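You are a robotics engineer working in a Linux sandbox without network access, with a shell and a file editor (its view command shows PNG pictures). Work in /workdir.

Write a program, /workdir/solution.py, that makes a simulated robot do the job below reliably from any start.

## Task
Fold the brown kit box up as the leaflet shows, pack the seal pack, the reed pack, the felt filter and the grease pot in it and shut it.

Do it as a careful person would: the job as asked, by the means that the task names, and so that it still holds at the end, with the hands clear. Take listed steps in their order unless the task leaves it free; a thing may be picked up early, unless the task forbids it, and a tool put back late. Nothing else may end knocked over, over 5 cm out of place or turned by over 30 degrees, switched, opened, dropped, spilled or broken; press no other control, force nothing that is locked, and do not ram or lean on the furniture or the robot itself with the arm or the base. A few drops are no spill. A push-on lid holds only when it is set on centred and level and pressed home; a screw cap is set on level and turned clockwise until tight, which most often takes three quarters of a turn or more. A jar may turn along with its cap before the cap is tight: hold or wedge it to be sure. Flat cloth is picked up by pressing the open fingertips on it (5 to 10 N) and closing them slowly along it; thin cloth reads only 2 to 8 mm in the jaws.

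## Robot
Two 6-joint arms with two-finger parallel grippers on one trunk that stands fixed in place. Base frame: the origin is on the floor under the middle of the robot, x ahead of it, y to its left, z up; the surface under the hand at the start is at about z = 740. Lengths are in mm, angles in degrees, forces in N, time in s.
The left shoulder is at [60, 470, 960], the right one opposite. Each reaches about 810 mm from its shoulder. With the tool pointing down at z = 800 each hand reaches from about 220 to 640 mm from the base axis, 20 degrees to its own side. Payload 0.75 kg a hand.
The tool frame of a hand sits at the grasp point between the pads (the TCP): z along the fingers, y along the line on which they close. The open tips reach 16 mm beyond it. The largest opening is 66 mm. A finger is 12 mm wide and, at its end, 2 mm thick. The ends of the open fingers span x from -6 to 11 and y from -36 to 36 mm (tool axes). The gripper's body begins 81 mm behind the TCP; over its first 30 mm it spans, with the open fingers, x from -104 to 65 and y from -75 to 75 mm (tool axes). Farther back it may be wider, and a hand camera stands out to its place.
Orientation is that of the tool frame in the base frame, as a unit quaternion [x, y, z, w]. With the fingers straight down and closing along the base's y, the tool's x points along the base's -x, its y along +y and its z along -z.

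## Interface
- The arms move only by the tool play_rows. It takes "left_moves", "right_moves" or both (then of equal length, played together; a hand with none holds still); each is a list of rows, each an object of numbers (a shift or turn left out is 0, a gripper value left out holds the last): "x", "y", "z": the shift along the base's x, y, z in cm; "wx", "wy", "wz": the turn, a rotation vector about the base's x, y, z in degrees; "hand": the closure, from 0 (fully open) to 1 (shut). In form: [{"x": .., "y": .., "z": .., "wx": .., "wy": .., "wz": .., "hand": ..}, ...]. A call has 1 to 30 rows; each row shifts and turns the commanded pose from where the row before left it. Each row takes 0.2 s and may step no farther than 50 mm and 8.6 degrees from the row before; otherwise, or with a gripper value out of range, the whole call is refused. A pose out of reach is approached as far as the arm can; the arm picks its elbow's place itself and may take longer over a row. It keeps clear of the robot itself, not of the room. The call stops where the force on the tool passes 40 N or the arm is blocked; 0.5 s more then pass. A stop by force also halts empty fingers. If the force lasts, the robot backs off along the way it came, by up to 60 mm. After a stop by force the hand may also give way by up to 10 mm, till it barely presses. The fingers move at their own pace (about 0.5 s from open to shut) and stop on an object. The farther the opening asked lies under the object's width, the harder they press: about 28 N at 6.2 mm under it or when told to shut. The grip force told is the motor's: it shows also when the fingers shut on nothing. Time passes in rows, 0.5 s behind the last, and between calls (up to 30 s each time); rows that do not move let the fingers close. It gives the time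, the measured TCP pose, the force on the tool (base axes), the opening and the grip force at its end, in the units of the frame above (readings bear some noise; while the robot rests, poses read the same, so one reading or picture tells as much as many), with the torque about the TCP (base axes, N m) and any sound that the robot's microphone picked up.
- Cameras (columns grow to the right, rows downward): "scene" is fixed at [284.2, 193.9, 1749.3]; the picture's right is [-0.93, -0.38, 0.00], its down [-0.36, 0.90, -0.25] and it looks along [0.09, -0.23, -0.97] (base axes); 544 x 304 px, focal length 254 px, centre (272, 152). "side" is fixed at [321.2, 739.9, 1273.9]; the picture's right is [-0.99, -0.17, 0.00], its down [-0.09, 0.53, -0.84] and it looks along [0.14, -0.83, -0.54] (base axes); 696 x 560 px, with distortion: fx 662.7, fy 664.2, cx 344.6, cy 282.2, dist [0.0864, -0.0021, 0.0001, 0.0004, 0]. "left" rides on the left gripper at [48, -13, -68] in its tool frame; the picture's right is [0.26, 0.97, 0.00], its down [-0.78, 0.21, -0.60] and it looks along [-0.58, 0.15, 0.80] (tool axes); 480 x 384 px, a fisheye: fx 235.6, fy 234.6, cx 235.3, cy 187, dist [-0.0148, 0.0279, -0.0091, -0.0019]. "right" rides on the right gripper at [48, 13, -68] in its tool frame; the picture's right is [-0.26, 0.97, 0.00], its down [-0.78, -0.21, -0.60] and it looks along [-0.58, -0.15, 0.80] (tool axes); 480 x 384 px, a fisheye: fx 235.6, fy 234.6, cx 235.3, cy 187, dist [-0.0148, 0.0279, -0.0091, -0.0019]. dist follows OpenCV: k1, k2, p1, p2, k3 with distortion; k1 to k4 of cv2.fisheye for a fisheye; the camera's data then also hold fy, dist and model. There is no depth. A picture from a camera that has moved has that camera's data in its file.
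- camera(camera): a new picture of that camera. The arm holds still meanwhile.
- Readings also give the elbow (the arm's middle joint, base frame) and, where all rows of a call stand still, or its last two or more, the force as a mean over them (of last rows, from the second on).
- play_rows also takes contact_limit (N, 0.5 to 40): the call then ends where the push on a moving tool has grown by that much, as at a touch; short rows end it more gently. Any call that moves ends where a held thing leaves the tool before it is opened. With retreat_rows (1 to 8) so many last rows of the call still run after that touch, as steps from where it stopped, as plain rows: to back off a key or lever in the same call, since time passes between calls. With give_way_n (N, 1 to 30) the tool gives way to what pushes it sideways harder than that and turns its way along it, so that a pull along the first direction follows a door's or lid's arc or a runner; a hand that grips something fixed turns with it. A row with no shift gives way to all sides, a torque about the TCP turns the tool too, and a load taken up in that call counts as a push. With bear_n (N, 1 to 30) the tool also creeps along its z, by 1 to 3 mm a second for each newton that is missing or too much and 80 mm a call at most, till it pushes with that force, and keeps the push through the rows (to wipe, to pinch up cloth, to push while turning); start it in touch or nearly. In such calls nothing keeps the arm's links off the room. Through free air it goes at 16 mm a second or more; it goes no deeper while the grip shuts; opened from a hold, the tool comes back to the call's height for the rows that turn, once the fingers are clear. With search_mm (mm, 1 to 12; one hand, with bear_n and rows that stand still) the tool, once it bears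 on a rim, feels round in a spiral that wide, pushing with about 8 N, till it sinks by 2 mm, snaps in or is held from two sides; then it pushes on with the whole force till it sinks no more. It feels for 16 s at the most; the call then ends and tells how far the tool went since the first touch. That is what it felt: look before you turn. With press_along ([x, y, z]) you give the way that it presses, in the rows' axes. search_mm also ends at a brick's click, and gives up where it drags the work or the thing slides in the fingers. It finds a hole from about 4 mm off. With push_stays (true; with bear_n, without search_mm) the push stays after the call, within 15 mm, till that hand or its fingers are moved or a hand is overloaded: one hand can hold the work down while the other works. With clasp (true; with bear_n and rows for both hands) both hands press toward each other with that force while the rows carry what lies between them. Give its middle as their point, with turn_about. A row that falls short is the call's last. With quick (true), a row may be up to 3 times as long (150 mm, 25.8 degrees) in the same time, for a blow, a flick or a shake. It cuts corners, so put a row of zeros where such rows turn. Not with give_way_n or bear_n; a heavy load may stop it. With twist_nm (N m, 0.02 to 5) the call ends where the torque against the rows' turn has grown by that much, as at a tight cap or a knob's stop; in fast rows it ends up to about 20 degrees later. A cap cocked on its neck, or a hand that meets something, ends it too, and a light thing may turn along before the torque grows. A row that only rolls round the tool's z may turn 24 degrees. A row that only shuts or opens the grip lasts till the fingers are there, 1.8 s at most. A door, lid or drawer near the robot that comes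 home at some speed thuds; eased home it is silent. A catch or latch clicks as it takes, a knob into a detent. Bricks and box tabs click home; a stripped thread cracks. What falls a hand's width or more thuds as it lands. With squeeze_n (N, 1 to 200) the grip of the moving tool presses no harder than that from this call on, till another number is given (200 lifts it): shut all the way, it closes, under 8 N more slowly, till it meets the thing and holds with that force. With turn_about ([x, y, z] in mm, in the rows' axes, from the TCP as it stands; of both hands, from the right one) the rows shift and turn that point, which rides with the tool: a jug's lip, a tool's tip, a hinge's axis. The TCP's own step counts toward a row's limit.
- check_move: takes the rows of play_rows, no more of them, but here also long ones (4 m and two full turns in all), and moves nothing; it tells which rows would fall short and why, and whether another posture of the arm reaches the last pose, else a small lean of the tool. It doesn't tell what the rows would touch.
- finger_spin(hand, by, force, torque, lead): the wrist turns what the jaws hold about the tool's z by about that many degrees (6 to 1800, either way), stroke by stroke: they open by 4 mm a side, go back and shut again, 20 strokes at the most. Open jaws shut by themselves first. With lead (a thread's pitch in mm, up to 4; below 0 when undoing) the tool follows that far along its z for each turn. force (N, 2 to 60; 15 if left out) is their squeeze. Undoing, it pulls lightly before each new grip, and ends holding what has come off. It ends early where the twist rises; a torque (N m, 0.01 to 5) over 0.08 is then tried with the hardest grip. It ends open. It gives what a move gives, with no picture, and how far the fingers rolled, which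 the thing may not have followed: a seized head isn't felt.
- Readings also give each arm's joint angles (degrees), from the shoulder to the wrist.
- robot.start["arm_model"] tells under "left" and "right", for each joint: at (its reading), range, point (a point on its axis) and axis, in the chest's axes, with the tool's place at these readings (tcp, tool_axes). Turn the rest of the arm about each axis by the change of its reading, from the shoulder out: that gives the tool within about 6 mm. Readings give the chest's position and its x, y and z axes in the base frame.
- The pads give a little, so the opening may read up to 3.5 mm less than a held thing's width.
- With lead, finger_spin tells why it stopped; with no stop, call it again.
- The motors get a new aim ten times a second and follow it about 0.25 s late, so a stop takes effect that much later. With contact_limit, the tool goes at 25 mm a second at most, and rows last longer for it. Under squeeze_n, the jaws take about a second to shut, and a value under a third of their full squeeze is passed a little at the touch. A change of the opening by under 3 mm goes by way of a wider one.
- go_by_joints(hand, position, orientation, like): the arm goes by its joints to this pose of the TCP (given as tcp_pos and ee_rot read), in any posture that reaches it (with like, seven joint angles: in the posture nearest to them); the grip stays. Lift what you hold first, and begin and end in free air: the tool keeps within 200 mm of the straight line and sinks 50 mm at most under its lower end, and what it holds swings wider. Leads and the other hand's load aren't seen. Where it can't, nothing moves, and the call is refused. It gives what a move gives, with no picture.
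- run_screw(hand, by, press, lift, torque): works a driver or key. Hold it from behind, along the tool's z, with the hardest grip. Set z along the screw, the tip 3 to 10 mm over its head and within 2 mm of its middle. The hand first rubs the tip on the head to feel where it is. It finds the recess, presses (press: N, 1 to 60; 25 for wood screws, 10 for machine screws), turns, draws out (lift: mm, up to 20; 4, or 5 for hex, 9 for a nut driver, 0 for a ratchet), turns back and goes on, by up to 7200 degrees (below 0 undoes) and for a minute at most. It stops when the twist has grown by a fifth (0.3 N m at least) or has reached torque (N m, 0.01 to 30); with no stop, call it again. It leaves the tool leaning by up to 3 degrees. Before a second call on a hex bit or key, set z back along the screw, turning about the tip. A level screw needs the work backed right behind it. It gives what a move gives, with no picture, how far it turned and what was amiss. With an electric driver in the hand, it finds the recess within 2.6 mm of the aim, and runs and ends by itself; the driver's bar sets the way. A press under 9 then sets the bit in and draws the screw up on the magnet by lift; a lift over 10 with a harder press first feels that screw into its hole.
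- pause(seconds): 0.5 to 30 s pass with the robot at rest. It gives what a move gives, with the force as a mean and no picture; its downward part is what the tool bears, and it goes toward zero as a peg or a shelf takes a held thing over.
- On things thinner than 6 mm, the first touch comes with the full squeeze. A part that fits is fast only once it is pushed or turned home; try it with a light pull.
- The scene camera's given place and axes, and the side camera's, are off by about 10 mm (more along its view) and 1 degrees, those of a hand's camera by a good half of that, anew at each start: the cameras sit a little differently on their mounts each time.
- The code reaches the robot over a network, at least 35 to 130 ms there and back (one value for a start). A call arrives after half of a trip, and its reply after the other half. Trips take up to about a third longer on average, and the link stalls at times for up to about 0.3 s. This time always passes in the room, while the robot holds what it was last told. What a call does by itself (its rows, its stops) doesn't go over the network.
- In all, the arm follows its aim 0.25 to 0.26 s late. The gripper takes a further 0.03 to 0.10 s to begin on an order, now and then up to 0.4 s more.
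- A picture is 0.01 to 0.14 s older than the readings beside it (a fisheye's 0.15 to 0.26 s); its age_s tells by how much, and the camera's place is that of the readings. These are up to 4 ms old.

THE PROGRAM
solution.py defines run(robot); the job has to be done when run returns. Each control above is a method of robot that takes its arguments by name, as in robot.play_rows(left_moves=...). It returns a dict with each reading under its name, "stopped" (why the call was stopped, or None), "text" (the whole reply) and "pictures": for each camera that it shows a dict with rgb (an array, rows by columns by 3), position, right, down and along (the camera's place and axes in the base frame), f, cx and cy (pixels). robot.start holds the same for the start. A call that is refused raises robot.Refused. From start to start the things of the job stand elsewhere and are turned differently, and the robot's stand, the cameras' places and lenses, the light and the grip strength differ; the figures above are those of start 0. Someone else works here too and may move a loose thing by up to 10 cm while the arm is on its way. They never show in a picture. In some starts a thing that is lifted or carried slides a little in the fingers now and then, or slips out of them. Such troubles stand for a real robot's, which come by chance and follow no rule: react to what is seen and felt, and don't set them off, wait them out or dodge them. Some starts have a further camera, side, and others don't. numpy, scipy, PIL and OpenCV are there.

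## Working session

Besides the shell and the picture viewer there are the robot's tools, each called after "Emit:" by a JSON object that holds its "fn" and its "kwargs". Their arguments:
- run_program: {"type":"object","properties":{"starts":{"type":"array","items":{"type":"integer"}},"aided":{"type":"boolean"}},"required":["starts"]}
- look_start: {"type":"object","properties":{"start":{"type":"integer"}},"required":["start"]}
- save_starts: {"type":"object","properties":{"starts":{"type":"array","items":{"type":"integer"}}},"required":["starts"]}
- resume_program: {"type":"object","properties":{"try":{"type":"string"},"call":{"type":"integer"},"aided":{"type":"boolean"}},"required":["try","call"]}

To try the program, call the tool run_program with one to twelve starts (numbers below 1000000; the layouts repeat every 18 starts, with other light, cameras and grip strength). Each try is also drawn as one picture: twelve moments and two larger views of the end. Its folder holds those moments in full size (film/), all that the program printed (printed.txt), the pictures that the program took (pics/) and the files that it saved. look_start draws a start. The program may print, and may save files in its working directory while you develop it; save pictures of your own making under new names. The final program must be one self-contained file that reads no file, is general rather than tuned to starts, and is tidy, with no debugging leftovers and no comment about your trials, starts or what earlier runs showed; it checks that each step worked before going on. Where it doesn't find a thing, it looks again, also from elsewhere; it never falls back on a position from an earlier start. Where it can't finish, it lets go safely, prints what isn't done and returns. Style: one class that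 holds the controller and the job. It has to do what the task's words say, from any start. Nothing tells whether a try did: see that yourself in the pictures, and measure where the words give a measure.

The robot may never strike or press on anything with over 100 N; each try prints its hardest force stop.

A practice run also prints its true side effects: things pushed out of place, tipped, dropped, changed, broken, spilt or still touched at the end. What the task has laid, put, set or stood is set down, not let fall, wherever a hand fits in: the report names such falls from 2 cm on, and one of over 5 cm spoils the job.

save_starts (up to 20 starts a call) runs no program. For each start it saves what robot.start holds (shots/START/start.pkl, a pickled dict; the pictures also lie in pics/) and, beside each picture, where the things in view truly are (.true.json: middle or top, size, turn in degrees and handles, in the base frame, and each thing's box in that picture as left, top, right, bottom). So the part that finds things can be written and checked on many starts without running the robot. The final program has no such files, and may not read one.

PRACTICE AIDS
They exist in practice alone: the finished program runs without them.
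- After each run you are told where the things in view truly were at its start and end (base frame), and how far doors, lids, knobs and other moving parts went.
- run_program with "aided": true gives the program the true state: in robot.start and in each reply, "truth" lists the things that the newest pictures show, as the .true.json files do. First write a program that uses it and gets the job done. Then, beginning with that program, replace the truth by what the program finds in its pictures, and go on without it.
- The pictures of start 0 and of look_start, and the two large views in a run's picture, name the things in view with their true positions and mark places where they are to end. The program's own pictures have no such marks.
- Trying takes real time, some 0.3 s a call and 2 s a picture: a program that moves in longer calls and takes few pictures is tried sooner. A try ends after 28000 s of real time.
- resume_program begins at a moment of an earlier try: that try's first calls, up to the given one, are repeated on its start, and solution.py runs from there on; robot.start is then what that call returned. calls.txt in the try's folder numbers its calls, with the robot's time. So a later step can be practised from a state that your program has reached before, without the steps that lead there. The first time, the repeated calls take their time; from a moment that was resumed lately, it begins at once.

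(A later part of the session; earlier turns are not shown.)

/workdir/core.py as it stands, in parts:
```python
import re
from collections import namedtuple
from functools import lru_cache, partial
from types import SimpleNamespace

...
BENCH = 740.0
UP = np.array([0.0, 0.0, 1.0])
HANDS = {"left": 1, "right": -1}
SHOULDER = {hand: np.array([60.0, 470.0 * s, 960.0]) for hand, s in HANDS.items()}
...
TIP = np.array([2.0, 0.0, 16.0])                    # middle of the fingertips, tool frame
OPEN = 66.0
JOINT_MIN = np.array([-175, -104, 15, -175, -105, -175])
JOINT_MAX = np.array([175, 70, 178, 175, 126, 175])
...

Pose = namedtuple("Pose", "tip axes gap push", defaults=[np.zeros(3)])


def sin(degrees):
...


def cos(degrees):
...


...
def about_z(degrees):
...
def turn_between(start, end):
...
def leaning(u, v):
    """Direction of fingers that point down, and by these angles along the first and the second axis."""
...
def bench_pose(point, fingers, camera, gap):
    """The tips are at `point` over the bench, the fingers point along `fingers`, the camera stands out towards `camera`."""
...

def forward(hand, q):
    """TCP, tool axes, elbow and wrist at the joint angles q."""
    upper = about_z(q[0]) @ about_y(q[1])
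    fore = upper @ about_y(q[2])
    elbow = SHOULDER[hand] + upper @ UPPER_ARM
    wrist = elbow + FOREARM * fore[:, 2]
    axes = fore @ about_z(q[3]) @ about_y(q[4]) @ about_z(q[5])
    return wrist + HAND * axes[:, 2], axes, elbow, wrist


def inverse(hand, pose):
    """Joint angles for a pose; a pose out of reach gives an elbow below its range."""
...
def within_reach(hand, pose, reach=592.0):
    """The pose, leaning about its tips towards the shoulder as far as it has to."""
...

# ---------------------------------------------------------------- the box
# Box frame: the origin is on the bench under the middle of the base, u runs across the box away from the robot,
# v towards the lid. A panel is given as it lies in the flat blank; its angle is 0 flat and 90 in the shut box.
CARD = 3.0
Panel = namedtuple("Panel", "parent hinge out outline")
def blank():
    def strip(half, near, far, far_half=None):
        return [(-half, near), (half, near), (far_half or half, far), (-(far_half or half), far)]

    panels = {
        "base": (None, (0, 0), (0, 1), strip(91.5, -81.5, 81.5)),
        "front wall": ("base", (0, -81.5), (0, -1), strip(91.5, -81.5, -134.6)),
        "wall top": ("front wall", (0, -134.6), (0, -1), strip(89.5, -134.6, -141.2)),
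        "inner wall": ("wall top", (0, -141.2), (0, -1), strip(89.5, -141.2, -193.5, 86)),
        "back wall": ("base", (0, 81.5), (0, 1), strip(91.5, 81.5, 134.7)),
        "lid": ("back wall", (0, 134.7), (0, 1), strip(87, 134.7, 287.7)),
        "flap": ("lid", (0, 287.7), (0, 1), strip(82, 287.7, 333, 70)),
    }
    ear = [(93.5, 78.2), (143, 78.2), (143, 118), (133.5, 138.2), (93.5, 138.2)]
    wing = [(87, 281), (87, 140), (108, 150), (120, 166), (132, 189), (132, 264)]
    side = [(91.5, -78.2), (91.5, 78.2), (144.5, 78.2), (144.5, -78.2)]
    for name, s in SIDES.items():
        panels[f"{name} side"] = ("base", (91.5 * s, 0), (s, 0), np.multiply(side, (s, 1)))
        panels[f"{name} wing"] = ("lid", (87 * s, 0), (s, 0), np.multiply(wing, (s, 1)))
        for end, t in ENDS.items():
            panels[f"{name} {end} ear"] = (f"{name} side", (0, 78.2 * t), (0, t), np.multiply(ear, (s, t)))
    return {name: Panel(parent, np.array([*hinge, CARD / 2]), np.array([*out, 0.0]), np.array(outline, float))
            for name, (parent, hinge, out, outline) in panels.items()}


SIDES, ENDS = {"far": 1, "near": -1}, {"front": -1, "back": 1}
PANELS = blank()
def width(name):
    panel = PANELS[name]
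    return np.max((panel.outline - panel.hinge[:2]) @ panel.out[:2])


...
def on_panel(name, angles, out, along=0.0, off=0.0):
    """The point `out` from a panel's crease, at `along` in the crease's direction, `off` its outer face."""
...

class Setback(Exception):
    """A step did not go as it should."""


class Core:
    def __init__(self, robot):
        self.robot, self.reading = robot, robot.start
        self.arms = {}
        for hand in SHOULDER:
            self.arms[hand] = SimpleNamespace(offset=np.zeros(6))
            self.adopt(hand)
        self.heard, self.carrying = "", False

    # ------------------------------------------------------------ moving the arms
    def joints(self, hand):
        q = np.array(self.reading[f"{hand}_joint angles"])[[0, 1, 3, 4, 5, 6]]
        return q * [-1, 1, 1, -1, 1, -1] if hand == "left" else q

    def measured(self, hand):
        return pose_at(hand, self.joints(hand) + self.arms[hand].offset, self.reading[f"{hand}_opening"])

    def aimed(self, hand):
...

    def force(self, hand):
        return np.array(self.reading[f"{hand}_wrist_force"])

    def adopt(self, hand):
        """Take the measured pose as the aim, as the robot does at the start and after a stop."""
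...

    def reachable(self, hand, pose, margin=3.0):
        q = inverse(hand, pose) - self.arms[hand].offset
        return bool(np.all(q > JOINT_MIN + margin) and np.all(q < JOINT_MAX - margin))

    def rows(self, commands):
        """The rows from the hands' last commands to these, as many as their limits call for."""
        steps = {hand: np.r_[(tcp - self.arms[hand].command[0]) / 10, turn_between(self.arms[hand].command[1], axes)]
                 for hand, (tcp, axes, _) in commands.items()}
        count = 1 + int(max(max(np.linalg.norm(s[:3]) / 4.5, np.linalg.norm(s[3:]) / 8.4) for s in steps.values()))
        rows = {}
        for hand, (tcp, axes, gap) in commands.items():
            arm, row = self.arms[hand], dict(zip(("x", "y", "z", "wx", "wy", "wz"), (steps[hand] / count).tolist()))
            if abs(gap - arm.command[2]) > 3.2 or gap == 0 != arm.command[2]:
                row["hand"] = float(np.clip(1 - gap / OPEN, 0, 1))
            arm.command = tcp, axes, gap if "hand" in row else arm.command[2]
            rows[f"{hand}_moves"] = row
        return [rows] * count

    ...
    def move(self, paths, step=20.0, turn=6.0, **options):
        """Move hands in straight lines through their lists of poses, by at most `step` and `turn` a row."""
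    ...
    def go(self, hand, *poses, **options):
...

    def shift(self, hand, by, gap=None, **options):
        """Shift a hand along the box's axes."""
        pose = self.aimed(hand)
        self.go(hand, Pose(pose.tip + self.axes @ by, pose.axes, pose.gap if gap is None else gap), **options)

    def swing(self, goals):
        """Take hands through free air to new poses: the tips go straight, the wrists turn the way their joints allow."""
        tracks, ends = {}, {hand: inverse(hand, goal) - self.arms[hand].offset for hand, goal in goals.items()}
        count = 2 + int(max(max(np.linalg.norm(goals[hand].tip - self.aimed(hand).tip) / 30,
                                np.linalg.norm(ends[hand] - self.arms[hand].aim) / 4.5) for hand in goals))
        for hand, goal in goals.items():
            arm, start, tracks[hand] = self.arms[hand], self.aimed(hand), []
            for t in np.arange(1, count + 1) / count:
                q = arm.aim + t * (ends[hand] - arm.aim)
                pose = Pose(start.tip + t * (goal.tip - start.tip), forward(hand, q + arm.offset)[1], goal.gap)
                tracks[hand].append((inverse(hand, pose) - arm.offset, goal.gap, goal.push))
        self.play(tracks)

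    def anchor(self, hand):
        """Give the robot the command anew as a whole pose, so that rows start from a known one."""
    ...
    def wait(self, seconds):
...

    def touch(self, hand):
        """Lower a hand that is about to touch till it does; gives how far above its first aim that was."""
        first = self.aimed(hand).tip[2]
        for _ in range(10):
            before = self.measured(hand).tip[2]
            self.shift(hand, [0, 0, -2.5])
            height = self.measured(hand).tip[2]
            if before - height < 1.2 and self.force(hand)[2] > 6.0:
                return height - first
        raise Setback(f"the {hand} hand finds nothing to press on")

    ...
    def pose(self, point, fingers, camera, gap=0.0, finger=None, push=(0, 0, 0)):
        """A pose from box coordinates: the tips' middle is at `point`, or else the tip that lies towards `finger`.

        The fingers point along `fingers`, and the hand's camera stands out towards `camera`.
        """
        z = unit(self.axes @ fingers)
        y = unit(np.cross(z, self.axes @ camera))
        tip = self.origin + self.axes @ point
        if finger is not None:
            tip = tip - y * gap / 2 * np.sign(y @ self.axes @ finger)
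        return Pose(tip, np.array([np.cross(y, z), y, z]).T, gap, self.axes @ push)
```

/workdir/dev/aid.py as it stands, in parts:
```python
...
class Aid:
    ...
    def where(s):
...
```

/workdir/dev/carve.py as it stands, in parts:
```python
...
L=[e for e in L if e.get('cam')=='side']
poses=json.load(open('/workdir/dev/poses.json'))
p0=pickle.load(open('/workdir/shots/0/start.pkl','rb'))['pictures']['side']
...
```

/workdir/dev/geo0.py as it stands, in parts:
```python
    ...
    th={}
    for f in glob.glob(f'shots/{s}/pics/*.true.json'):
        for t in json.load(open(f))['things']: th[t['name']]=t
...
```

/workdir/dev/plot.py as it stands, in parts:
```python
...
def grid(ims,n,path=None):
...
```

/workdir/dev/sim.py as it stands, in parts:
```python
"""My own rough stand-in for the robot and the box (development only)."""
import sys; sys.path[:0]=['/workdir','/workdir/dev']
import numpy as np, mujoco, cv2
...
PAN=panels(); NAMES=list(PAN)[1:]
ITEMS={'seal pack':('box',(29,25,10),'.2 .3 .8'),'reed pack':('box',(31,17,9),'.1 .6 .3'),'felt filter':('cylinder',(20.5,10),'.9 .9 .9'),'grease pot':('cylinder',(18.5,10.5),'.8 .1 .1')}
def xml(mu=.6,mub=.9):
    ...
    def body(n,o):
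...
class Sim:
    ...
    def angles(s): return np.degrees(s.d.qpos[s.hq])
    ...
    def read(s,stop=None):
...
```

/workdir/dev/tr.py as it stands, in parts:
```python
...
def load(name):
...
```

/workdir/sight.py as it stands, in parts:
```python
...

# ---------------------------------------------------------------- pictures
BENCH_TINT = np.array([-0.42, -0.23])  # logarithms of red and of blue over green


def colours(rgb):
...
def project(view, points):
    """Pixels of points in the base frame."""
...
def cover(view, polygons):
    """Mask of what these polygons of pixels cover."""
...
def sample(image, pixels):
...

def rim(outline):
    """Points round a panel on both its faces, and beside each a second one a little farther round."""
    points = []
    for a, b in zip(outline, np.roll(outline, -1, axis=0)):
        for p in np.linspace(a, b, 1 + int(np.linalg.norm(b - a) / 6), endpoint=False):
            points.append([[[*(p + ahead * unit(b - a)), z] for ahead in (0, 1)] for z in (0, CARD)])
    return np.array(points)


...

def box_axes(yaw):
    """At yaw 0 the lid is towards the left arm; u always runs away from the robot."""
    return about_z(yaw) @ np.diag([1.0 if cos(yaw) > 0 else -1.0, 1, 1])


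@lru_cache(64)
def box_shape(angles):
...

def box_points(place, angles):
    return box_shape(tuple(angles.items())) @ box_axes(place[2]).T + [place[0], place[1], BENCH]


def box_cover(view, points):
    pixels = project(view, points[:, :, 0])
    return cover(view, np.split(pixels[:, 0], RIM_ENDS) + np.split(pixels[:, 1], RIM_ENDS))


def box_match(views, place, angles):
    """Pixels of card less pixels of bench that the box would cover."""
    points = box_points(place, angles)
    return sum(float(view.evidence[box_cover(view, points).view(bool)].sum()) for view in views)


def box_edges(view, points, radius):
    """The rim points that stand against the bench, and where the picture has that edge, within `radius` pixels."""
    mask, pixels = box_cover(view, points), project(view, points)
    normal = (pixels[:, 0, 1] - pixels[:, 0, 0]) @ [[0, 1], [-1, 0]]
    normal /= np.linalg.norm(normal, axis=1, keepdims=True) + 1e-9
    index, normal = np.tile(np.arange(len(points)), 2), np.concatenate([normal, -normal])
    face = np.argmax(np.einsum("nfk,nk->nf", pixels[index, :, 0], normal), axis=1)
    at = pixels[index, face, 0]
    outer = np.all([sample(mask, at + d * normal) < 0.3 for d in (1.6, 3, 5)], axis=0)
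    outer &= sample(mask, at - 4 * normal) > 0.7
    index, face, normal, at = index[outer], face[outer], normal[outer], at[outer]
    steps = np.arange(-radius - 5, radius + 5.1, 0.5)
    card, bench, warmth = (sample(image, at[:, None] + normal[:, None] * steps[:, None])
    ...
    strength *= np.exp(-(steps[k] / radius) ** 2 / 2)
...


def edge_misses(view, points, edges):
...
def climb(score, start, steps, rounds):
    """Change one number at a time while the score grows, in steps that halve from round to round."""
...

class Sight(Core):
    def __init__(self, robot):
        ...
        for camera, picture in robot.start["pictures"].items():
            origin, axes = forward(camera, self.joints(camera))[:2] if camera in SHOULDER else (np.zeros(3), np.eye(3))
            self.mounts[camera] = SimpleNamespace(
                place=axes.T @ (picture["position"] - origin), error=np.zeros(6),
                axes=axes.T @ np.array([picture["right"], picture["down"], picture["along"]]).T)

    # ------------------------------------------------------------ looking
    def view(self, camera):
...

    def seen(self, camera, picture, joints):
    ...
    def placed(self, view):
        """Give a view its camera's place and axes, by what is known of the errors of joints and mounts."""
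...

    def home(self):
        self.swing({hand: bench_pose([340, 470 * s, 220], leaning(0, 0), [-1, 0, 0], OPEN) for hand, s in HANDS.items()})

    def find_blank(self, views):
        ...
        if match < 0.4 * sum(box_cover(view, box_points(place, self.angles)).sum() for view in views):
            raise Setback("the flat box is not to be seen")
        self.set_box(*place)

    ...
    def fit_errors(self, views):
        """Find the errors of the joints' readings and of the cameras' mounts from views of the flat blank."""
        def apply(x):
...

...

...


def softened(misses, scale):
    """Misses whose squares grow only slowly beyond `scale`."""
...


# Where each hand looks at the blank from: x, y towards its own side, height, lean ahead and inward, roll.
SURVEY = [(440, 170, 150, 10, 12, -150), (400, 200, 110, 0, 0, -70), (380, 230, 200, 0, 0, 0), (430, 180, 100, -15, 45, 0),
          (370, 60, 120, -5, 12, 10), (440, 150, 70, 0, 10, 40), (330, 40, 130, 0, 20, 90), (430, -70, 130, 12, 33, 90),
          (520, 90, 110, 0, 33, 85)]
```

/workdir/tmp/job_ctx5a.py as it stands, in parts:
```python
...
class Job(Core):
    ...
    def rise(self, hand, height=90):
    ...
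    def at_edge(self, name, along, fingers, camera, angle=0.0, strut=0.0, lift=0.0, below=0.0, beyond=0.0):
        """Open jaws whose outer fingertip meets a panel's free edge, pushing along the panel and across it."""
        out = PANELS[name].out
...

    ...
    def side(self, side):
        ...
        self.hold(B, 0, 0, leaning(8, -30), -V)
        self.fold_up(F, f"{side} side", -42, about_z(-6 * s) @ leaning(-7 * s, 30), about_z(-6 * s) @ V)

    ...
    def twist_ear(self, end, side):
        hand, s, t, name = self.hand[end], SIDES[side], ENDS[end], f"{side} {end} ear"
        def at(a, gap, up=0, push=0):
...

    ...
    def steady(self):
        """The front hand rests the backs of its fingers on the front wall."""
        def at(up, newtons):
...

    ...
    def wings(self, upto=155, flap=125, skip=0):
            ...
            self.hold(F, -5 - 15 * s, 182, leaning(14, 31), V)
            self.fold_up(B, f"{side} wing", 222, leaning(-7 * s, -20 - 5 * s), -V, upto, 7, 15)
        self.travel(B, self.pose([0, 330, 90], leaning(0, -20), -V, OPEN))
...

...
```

View /workdir/tmp/a.png

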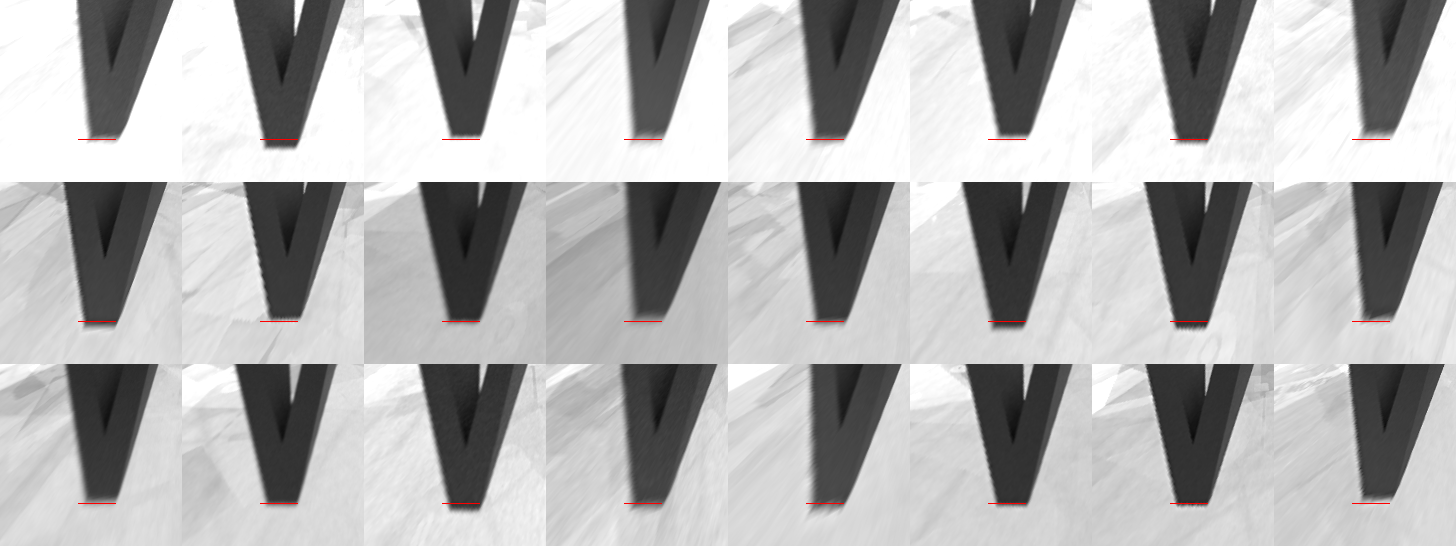

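```bash
cd /workdir && cat > /tmp/v4.py <<'E'
import sys,pickle,json,time,glob; sys.path[:0]=['/workdir','/workdir/dev']
from sight import *; from plot import grid
np.set_printoptions(precision=0,suppress=True,linewidth=200)
P=json.load(open('/workdir/dev/poses.json'));ims=[];IT=[]
for s in range(18):
    st=pickle.load(open(f'/workdir/shots/{s}/start.pkl','rb'));j=Sight(SimpleNamespace(start=st));v=j.seen('scene',st['pictures']['scene'],None);j.find_blank([v]);d=j.place[:2]-P[s][:2]
    Y,X=np.meshgrid(np.arange(780,-780,-3),np.arange(800,150,-3));px=project(v,np.stack([X+d[0],Y+d[1],X*0+740],-1)).astype(np.float32)
    im=cv2.remap(v.lens['rgb'][...,::-1],px,None,cv2.INTER_LINEAR);F=lambda x,y:(int((780-y)/3),int((800-x)/3))
    for x in(250,300): cv2.line(im,F(x,780),F(x,-780),(0,255,255))
    cv2.putText(im,str(s),(3,14),0,.5,(0,0,255));ims.append(im)
    T={}
    for f in glob.glob(f'shots/{s}/pics/*.true.json'):
        for t in json.load(open(f))['things']: T[t['name']]=t
    IT.append([[*T[n]['centre'][:2],T[n]['yaw']] for n in('seal pack','reed pack','felt filter','grease pot')]);print(s,np.array(P[s]),*np.array(IT[-1]))
json.dump(IT,open('dev/items.json','w'))
grid(ims,3,'/workdir/tmp/a.png')
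E
python3 /tmp/v4.py
```

```text
0 [449.  33. 168.] [344. 286. -65.] [ 499.  286. -170.] [ 575. -433.   25.] [ 417. -387. -102.]
1 [398. -40. -22.] [467. 407.  -3.] [597. 326.  60.] [ 548. -276.  -87.] [ 426. -414.  105.]
2 [423. 137.  15.] [637. 420.  41.] [538. 430. -24.] [ 304. -209.  -97.] [ 460. -230.  149.]
3 [424. -60.  18.] [586. 332. 160.] [347. 329.  14.] [ 335. -308.  102.] [ 501. -331.  -69.]
4 [447. -84.  -6.] [585. 364. 155.] [652. 276.   4.] [ 620. -360.  171.] [ 415. -458.  122.]
5 [411. -28. -20.] [407. 456.  -9.] [360. 333. 130.] [ 503. -375. -106.] [ 436. -301.  111.]
6 [436.  17.  -9.] [593. 388. 161.] [331. 405.   2.] [ 650. -237.   83.] [ 589. -352.  -14.]
7 [435. -75.  10.] [565. 282.  82.] [446. 356. -64.] [ 305. -371.  -73.] [ 277. -254.  -39.]
8 [449. -10.  -5.] [693. 309. 128.] [278. 417.  49.] [ 444. -274.   49.] [ 439. -389.  123.]
9 [457. -41.  -4.] [570. 359.  47.] [ 418.  416. -150.] [ 558. -342.   20.] [ 337. -329.  101.]
10 [429. -29.  24.] [417. 460. 147.] [ 291.  384. -127.] [ 620. -365.  -68.] [ 550. -355.  -17.]
11 [434. -36.  -4.] [582. 464.  66.] [444. 372. -78.] [ 494. -325.  -32.] [ 707. -245. -163.]
12 [ 409.  -28. -171.] [ 495.  354. -125.] [653. 356. -38.] [ 459. -431.   19.] [ 387. -447.   -8.]
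13 [422. -21.  10.] [562. 315. 174.] [351. 366. 169.] [ 306. -240. -142.] [ 504. -272. -160.]
14 [461. -44.   0.] [652. 192. 137.] [ 373.  323. -170.] [ 489. -421. -141.] [ 291. -277.  -31.]
15 [ 469.   70. -178.] [543. 387. -98.] [ 656.  502. -177.] [ 705. -195.  151.] [ 441. -320. -157.]
16 [490. -49.   9.] [ 655.  361. -167.] [536. 344. -92.] [ 443. -321.  115.] [ 339. -278.   98.]
17 [489.  47. -12.] [ 544.  427. -100.] [ 349.  318. -174.] [ 566. -299. -101.] [ 319. -215.   -9.]
```

View /workdir/tmp/a.png

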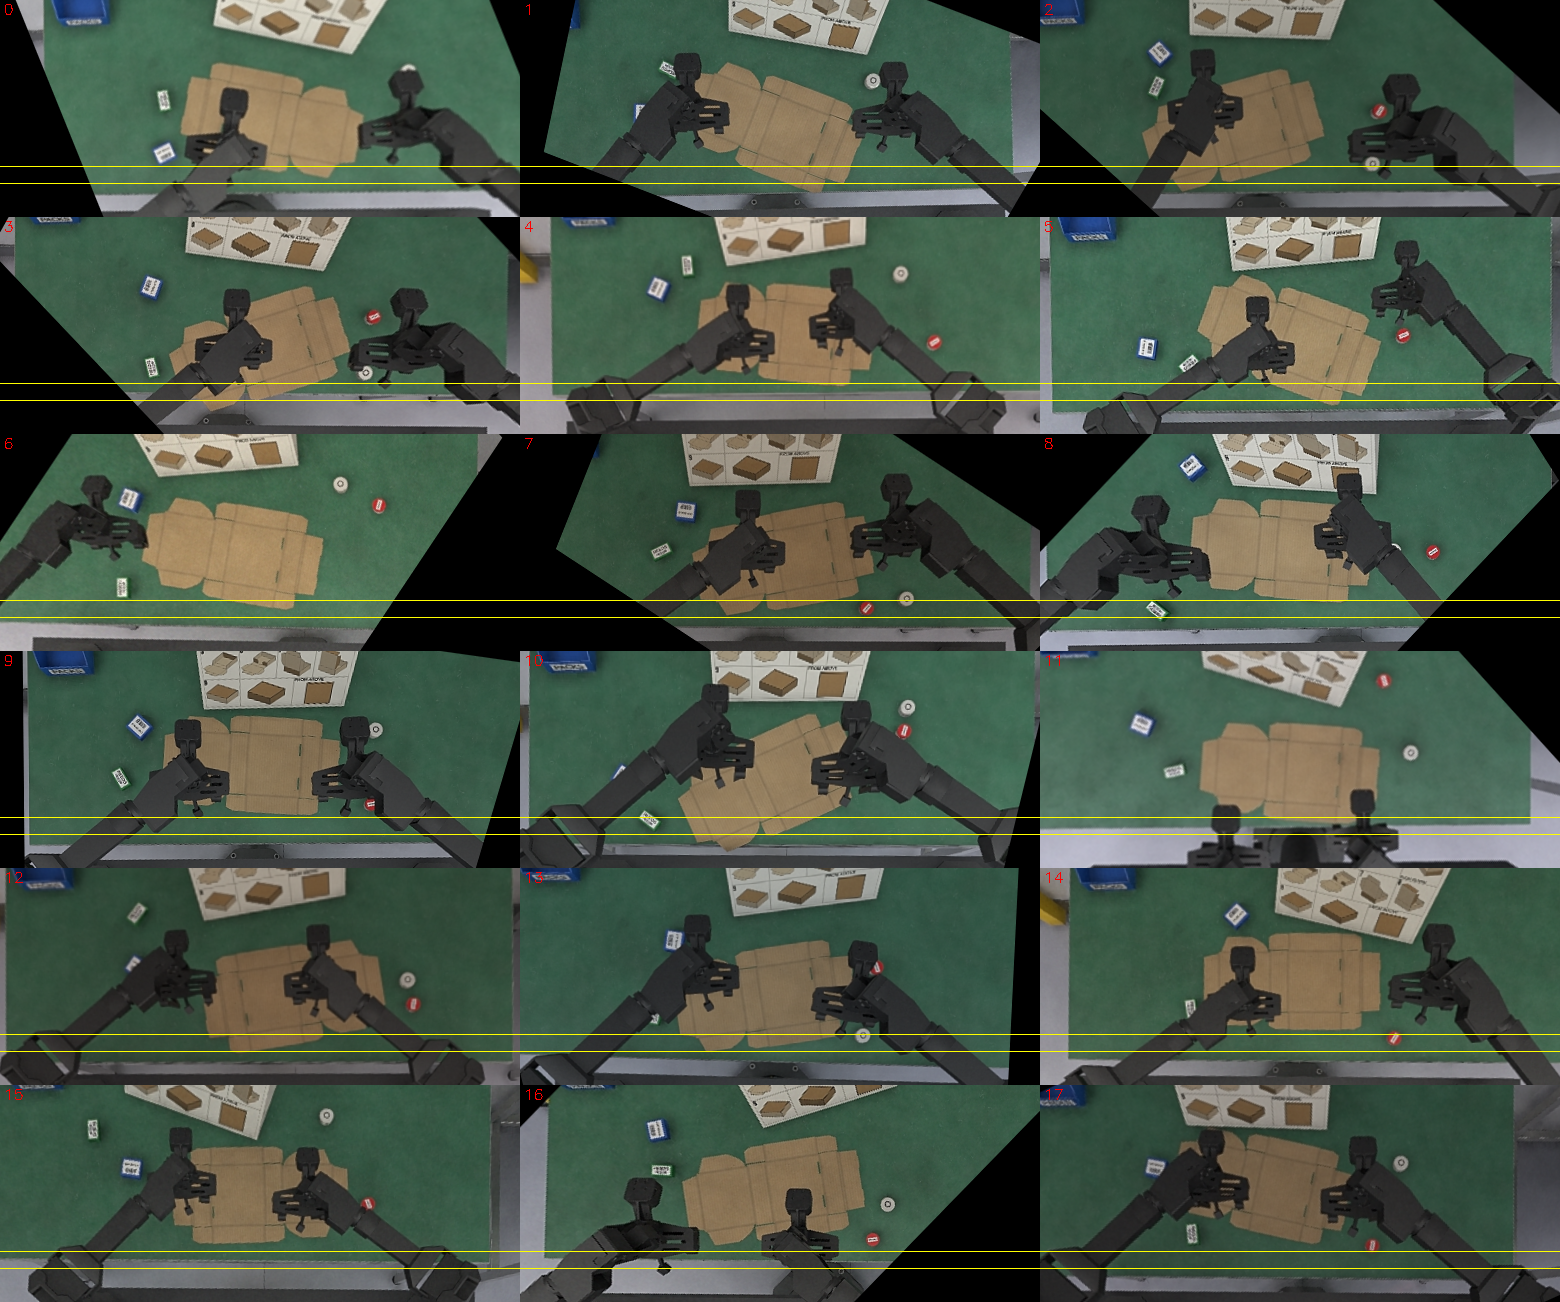

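```bash
cd /workdir && for r in 044 047 049; do echo == $r; grep '>>' runs/${r}_start12/log.txt | sed "s/'//g; s/, 741.0//; s/: / /g" | cut -c1-210; done; mkdir -p tmp/ctx6 && cp core.py job.py sight.py tmp/ctx6/
```

```text
== 044
#100  >> ([446.0, 48.0], 179.0, 0) {wall top 73, front wall 83, inner wall 22, far front ear 89}
#103  >> ([446.0, 48.0], 179.0, 0) {front wall 89, wall top 96, inner wall 55, far front ear 90, far side 90, near side 90}
#105  >> ([446.0, 47.0], 179.0, 0) {wall top 70, inner wall 110, front wall 90}
#107  >> ([446.0, 47.0], 179.0, 0) {wall top 70, inner wall 109}
#109  >> ([446.0, 48.0], 179.0, 0) {inner wall 102, wall top 78}
#111  >> ([445.0, 48.0], 180.0, 0) {wall top 80, inner wall 100}
#113  >> ([445.0, 48.0], 180.0, 0) {}
#115  >> ([444.0, 48.0], 180.0, 0) {}
#118  >> ([444.0, 48.0], 180.0, 0) {wall top 82, inner wall 97}
== 047
#185  >> ([428.0, 64.0, 742.0], 178.0, 0) {near wing 24}
#187  >> ([428.0, 64.0, 742.0], 178.0, 0) {near wing 6}
#191  >> ([428.0, 64.0, 742.0], 178.0, 0) {near wing 60}
#193  >> ([428.0, 64.0, 742.0], 178.0, 0) {near wing 147}
#196  >> ([428.0, 64.0, 742.0], 178.0, 0) {near wing 90}
#207  >> ([428.0, 65.0, 742.0], 179.0, 0) {flap 1}
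#209  >> ([428.0, 65.0, 742.0], 179.0, 0) {}
#213  >> ([428.0, 66.0, 742.0], 179.0, 0) {flap 29}
#215  >> ([428.0, 66.0, 742.0], 179.0, 0) {flap 13}
#219  >> ([428.0, 66.0], 179.0, 0) {flap 66}
#221  >> ([428.0, 66.0, 742.0], 179.0, 0) {flap 127}
#224  >> ([428.0, 66.0, 742.0], 179.0, 0) {flap 69}
#230  >> ([428.0, 66.0, 742.0], 179.0, 0) {}
#234  >> ([428.0, 66.0, 742.0], 179.0, 0) {flap 56, lid 15}
#237  >> ([428.0, 66.0], 179.0, 0) {flap 62, lid -2}
#242  >> ([434.0, 149.0, 742.0], 178.0, 0) {lid 16, back wall 47, far back ear 88}
#244  >> ([434.0, 149.0], 178.0, 0) {lid 11, back wall 86, near back ear 89, far back ear 89}
#247  >> ([434.0, 149.0], 178.0, 0) {far back ear 88, back wall 41}
#249  >> ([434.0, 149.0], 178.0, 0) {lid 8, back wall 82, far back ear 89}
#251  >> ([434.0, 149.0], 178.0, 0) {lid 9, back wall 86}
#253  >> ([434.0, 148.0, 744.0], 178.0, 2) {back wall 90, lid 36, near back ear 90}
#255  >> ([437.0, 151.0, 742.0], 179.0, 1) {lid 38, far back ear 92, near back ear 92, front wall 90}
#257  >> ([446.0, 158.0], -177.0, 0) {back wall 91, lid 38, near back ear 112, far back ear 112}
== 049
#230  >> ([428.0, 66.0, 742.0], 179.0, 0) {}
#236  >> ([428.0, 66.0, 743.0], 179.0, 1) {wall top 83, near wing 91, inner wall 96, front wall 90, near front ear 90, lid 7}
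#237  >> ([428.0, 66.0, 743.0], 179.0, 1) {}
#240  >> ([429.0, 67.0], 179.0, 0) {front wall 90, near front ear 90, near wing 89, lid -1}
#241  >> ([429.0, 67.0], 179.0, 0) {}
#247  >> ([429.0, 67.0, 743.0], 179.0, 1) {lid 7, front wall 90, near front ear 91}
#249  >> ([429.0, 67.0], 179.0, 0) {front wall 90, near front ear 90, back wall 88, far back ear 90, near back ear 90}
#252  >> ([429.0, 67.0], 179.0, 0) {lid 0}
#254  >> ([429.0, 67.0, 742.0], 179.0, 0) {lid 4}
#256  >> ([429.0, 67.0], 179.0, 0) {lid 5}
#258  >> ([429.0, 67.0, 743.0], 179.0, 1) {wall top 86, inner wall 93, back wall 90, lid 35}
#260  >> ([429.0, 67.0, 742.0], 179.0, 1) {lid 44}
#262  >> ([429.0, 67.0, 742.0], 179.0, 0) {lid 60}
#266  >> ([430.0, 72.0], 179.0, 0) {flap 56, lid 70}
#268  >> ([430.0, 73.0], 179.0, 0) {flap 112, back wall 89, lid 71}
#270  >> ([430.0, 73.0], 179.0, 0) {flap 108, back wall 87, lid 83}
#273  >> ([430.0, 73.0], 179.0, 0) {back wall 90, lid 92, near back ear 92, flap 88}
#276  >> ([430.0, 74.0], 179.0, 0) {back wall 88, flap 87, near back ear 90}
```

```bash
cd /workdir && cat > /tmp/v5.py <<'E'
import sys,pickle,json,time,glob; sys.path[:0]=['/workdir','/workdir/dev']
from sight import *; from plot import grid
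IT=json.load(open('dev/items.json'));ims=[]
COL={'bench':(60,90,60),'card':(90,140,190),'white':(255,255,255),'blue':(255,0,0),'green':(0,255,0),'red':(0,0,255)}
def lab(v):
    im=np.zeros_like(v.lens['rgb'])
    for k,c in COL.items(): im[getattr(v,k)]=c
    return im
for f in sorted(glob.glob('/workdir/runs/050_*/views.pkl')):
    s=int(f.split('start')[1].split('/')[0]);st,V=pickle.load(open(f,'rb'));j=Sight(SimpleNamespace(start=st))
    V=[j.seen(*v) for v in V]; j.find_blank(V[:1]); ok=j.fit_errors(V)
    for x,y,a in IT[s]:
        p=np.array([x,y,750.])
        def good(v):
            q=project(v,p);return v.camera!='scene' and np.linalg.norm(q-[235,187])<215 and 25<q[1]<360 and sample(v.lens['rgb'].max(2),q[None])[0]>70
        W=[v for v in V if good(v)];w=min(W,key=lambda v:np.linalg.norm(v.place-p)) if W else V[0]
        for v in(w,V[0]):
            r=int(110*v.lens['f']/np.linalg.norm(v.place-p))
            for im in(v.lens['rgb'][...,::-1].copy(),lab(v)): ims.append(cv2.resize(cv2.getRectSubPix(im,(r,r),tuple(map(float,project(v,p).round()))),(100,100),interpolation=cv2.INTER_NEAREST))
grid(ims,16,'/workdir/tmp/a.png')
E
python3 /tmp/v5.py
```

```text
(no output)
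```

View /workdir/tmp/a.png

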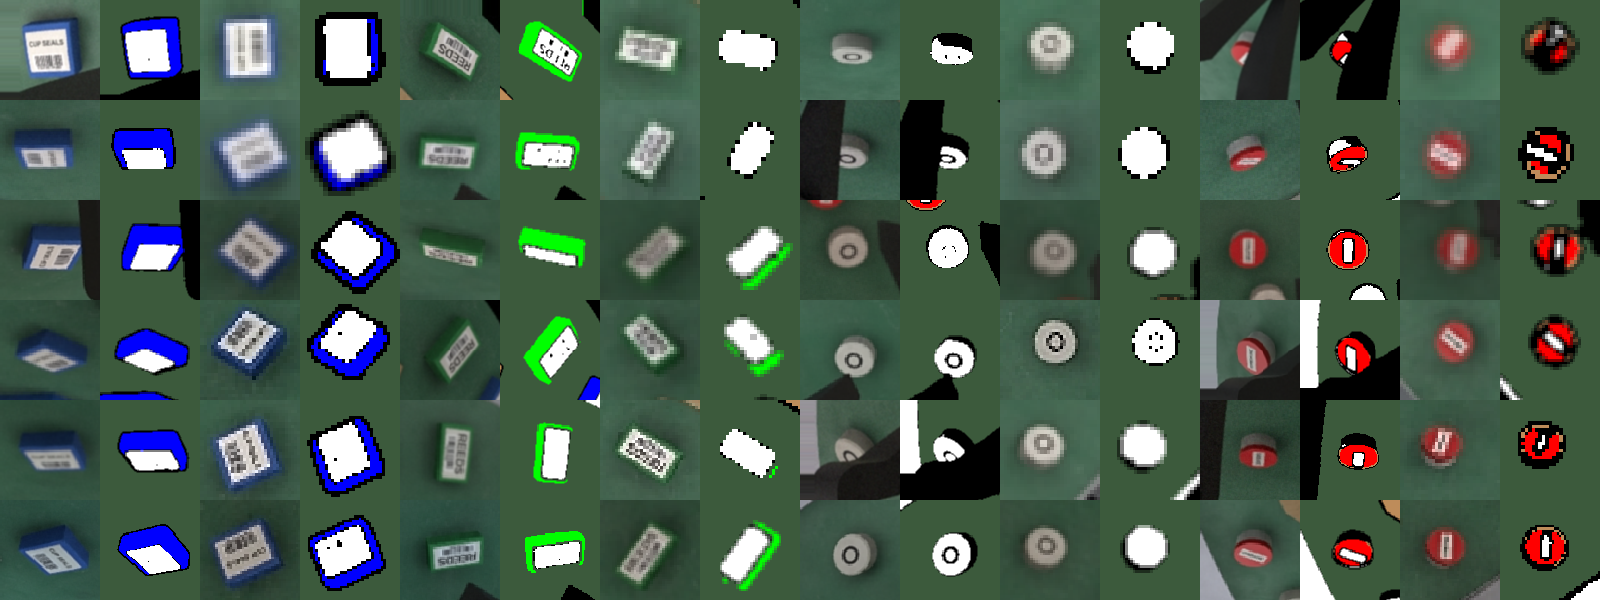

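```bash
cd /workdir && python3 - <<'E'
import re
core=open('core.py').read(); sight=open('sight.py').read()
def cut(t,a,b=None): i=t.index(a); return t[i:t.index(b,i)] if b else t[i:]
head='''"""Fold the kit box, pack four things in it and shut it.

The hand cameras and the joint readings are first calibrated on the flat blank. Each fold is then made by one hand
while the other holds the box, is overbent and held against the card's spring-back, and is checked by fitting a model
of the box to new pictures. Lengths are in mm, angles in degrees and forces in N.
"""
'''+cut(core,'import re','class Setback')
head=head.replace("UP = np.array([0.0, 0.0, 1.0])","U, V, UP = np.eye(3)")
head=head.replace("(108, 150), (120, 166), (132, 189)","(105, 149), (120, 167), (132, 190)").replace("strip(89.5, -141.2, -193.5, 86)),","inner),")
head=head.replace('''    panels = {
        "base"''','''    inner = [(89.5, -141.2), (86, -193.5), (65, -193.5), (65, -196), (35, -196), (35, -193.5)]
    inner += [(-u, v) for u, v in inner[::-1]]
    panels = {
        "base"''')
head=head.replace('''    panel = PANELS[name]
    return np.max((panel.outline - panel.hinge[:2]) @ panel.out[:2])''','''    """From a panel's crease to the middle of its free edge."""
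    panel = PANELS[name]
    return np.max((panel.outline - panel.hinge[:2]) @ panel.out[:2]) - (TAB if name == "inner wall" else 0)''').replace("CARD = 3.0","CARD, TAB = 3.0, 2.5")
head=head.replace('''# ---------------------------------------------------------------- the box
''','''def raised(pose, height, **changes):
    return pose._replace(tip=pose.tip + height * UP, **changes)


def clearance(pose, points):
    """How far the nearest of these points stays from the fingers, the rail and the cameras of a hand."""
    x, y, z = ((points - pose.tip) @ pose.axes + TIP).T
    back, side = TIP[2] - z, np.abs(y) - pose.gap / 2
    parts = ([np.abs(x - 2) - np.minimum(6 + 0.37 * back, 28), -side, side - np.minimum(2 + 0.41 * back, 23), -back],
             [np.abs(x) - 28, np.abs(y) - 75, z + 72], [x - 65, -x, np.abs(y) - 24, z + 65], [-104 - x, x, np.abs(y) - 24, z + 90])
    return min(np.max(part, axis=0).min() for part in parts)


# ---------------------------------------------------------------- the box
''').replace('''
Pose = namedtuple''','''STAND = np.array([(210.0, y, z) for y in range(-600, 601, 15) for z in (790, 815, 840)])  # front of the arms' base plate

Pose = namedtuple''')
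boxgeo=cut(sight,'def rim(outline)','def box_axes')+cut(sight,'@lru_cache','def box_points')
things='''# ---------------------------------------------------------------- the things to pack
Thing = namedtuple("Thing", "colour length width height slot")
THINGS = {"seal pack": Thing("blue", 58, 54, 20, (28, -25)), "reed pack": Thing("green", 62, 34, 18, (-40, -25)),
          "felt filter": Thing("white", 41.5, 41.5, 20, (-40, 38)), "grease pot": Thing("red", 37.5, 37.5, 21, (20, 38))}


def is_round(thing):
    return thing.length == thing.width


def thing_points(thing, place, floor=0.0):
    """Points round the foot and the top of a thing at (x, y, yaw)."""
    ring = np.c_[cos(np.arange(0, 360, 15)), sin(np.arange(0, 360, 15)), np.zeros(24)]
    if not is_round(thing):
        ring /= np.abs(ring).max(axis=1, keepdims=True)
    foot = ring * [thing.length / 2, thing.width / 2, 0] @ about_z(place[2]).T + [*place[:2], BENCH + floor]
    return np.concatenate([foot, foot + thing.height * UP])


'''
pics=cut(sight,'# ---------------------------------------------------------------- pictures','def rim(outline)')+cut(sight,'def box_cover','def box_match')+cut(sight,'def box_edges','class Sight')+cut(sight,'def softened','# Where each')
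pics=pics.replace("over green\n","over green\nBENCH_GRID = np.stack([*np.mgrid[220:820:2, -700:700:2], np.full((300, 700), BENCH)], -1)\n",1)
pics+='''def spot(view, thing, floor=0.0):
    """The places where a picture shows this thing, each with a figure for how well it shows there."""
    def outline(place):
        return cover(view, [cv2.convexHull(project(view, thing_points(thing, place, floor)).astype(np.float32))[:, 0]])

    own, ground = getattr(view, thing.colour), view.bench | view.card
    foreign = (view.blue | view.green | view.red) & ~own
    evidence = np.where(own | view.white, 1, -1 * (ground | foreign))
    plan = sample(own, project(view, BENCH_GRID + (floor + thing.height) * UP)) > 0.5
    plan = cv2.morphologyEx(plan.astype(np.uint8), cv2.MORPH_CLOSE, np.ones((3, 3)))
    _, _, sizes, middles = cv2.connectedComponentsWithStats(plan)
    found = []
    for column, row in middles[(sizes[:, 4] > 40) & (sizes[:, 4] < 1500)].astype(int):
        fits = [climb(lambda place: evidence[outline(place).view(bool)].sum(), [*BENCH_GRID[row, column, :2], yaw], [8, 8, 16], 5)
                for yaw in ([0] if is_round(thing) else [0, 45, 90, 135])]
        place, match = max(fits, key=lambda fit: fit[1])
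        inside = outline(place)
        margin = 2 * int(2 + np.sqrt(inside.sum()) / 8) + 1
        around = (cv2.dilate(inside, np.ones((margin, margin))) - cv2.dilate(inside, np.ones((3, 3)))).view(bool)
        inside = inside.view(bool)
        if (match > max(80, 0.45 * inside.sum()) and own[inside].mean() > 0.15 and foreign[inside].mean() < 0.06
                and own[around].mean() < 0.15 and ground[around].mean() > 0.35):
            found.append((match * (match / inside.sum() * ground[around].mean()) ** 4, place))
    return found


'''
arms=cut(core,'    # ------------------------------------------------------------ moving the arms','    def touch(self')
arms=arms.replace('''    def force(self, hand):
        return np.array(self.reading[f"{hand}_wrist_force"])

''','').replace(cut(arms,'    def shift(self','    def swing'),'').replace(cut(arms,'    def reachable','    def rows'),'''    def leeway(self, hand, pose):
        """Degrees that the joints have to spare at a pose; a nearly straight wrist counts as a limit."""
        q = inverse(hand, pose) - self.arms[hand].offset
        return min(np.min(q - JOINT_MIN) - 4, np.min(JOINT_MAX - q) - 4, q[4] - 18)

''')
open('/tmp/parts.py','w').write(repr(dict(head=head,boxgeo=boxgeo,things=things,pics=pics,arms=arms,survey=cut(sight,'# Where each'),look=cut(sight,'    # ------------------------------------------------------------ looking','    def home'))))
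E
cat > /tmp/body.py <<'E'
# Where the box is to stand: x, y towards the lid's side, and how far the lid is turned away from the robot.
FOR_SIDE = {"far": (420, -55, 0), "near": (445, -50, 0)}
FOR_FRONT, FOR_LID, FOR_PACKING = (436, -52, 0), (430, -65, 0), (375, 0, 90)

# Heights through which a fingertip takes the edge of a flat panel; it starts slowly so as not to slip off.
RISE = np.cumsum(np.r_[0, [0.3] * 10, 0.6, 1, 1.5, 2, 2.5, [3] * 20])


class Setback(Exception):
    """A step did not go as it should."""


class KitBoxJob:
    def __init__(self, robot):
        self.robot, self.reading = robot, robot.start
        self.arms = {hand: SimpleNamespace(offset=np.zeros(6)) for hand in HANDS}
        for hand in HANDS:
            self.adopt(hand)
        self.mounts = {}
        for camera, picture in robot.start["pictures"].items():
            origin, axes = forward(camera, self.joints(camera))[:2] if camera in HANDS else (np.zeros(3), np.eye(3))
            self.mounts[camera] = SimpleNamespace(
                place=axes.T @ (picture["position"] - origin), error=np.zeros(6),
                axes=axes.T @ np.array([picture["right"], picture["down"], picture["along"]]).T)
        self.lid_side, self.place = 1, np.array([440.0, 0, 0])  # 1: at yaw 0 the lid is towards the left arm
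        self.angles, self.latched = dict.fromkeys(list(PANELS)[1:], 0.0), False
        self.places, self.heard, self.carrying = {}, "", None

    # ------------------------------------------------------------ the job
    def run(self):
        steps = [("find the flat box", self.calibrate), ("make room on the bench", self.make_room),
                 ("fold up one side", self.fold_side), ("fold up the other side", self.fold_side),
                 *[(f"turn in the {side} front ear", partial(self.fold_ear, "front", side)) for side in SIDES],
                 ("roll the front wall in", self.fold_front),
                 *[(f"turn in the {side} back ear", partial(self.fold_ear, "back", side)) for side in SIDES],
                 *[(f"fold the {side} wing", partial(self.fold_wing, side)) for side in SIDES],
                 ("fold the flap", self.fold_flap), ("raise the back wall", self.fold_back),
                 *[(f"pack the {name}", partial(self.pack, name)) for name in THINGS], ("shut the lid", self.shut)]
        while steps and self.attempt(*steps[0]):
            steps.pop(0)
        self.attempt("take the hands away", self.home)
        print("Not done: " + ", ".join(what for what, _ in steps) if steps else "The box is folded, packed and shut.")

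    def attempt(self, what, step):
        for _ in range(5):
            try:
                step()
                return True
            except (Setback, self.robot.Refused) as trouble:
                print(f"Trying to {what}: {trouble}")
                self.recover()
        return False

    def recover(self):
        """Put down what is carried, let go of the card and see how the box now stands."""
        for action in (self.put_back, self.let_go, self.look_at_box):
            try:
                action()
            except (Setback, self.robot.Refused) as trouble:
                print(f"While letting go: {trouble}")

    def let_go(self):
        for hand in HANDS:
            now = self.aimed(hand)
            if now.tip[2] < BENCH + 150:
                gap = now.gap + 25 if self.reading[f"{hand}_opening"] > now.gap + 1 and now.gap < 20 else now.gap
                now = Pose(now.tip, now.axes, gap)
                self.go(hand, now, now, now, now._replace(tip=now.tip - 30 * now.axes[:, 2]), squeeze_n=200)

@@ARMS@@    def rise(self, hand, height=90):
        """Ease off any push, then go straight up."""
        now = self.aimed(hand)
        poses = [raised(now, 2 * (1 - t), push=now.push * t) for t in (0.66, 0.33, 0)] if now.push.any() else []
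        for level in (min(height, 90), height):
            if now.tip[2] < BENCH + level - 5:
                now = within_reach(hand, Pose(np.r_[now.tip[:2], BENCH + level], now.axes, now.gap))
                poses.append(now)
        if poses:
            self.go(hand, *poses)
        if not self.arms[hand].anchored:
            self.anchor(hand)

    def travel(self, hand, goal, height=90):
        """Go to a pose from above."""
        self.rise(hand, height)
        self.swing({hand: within_reach(hand, raised(goal, max(0, BENCH + height - goal.tip[2])))})
        if goal.tip[2] < BENCH + height:
            self.go(hand, goal)

    def home(self):
        for hand in HANDS:
            self.rise(hand, 220)
        self.swing({hand: home_pose(hand) for hand in HANDS})

    # ------------------------------------------------------------ places on the box
    @property
    def hand(self):
        """The hands at the two ends of the box."""
        return dict(zip(("back", "front"), list(HANDS)[::self.lid_side]))

    def frame(self, place=None):
        x, y, yaw = self.place if place is None else place
        return np.array([x, y, BENCH]), about_z(yaw) * [1, self.lid_side, 1]

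    def local(self, point):
        origin, axes = self.frame()
        return (point - origin) @ axes

    def station(self, x, y, turn):
        return np.array([x, y * self.lid_side, -turn * self.lid_side], float)

    def pose(self, point, fingers, camera, gap=0.0, finger=None, push=(0, 0, 0), place=None):
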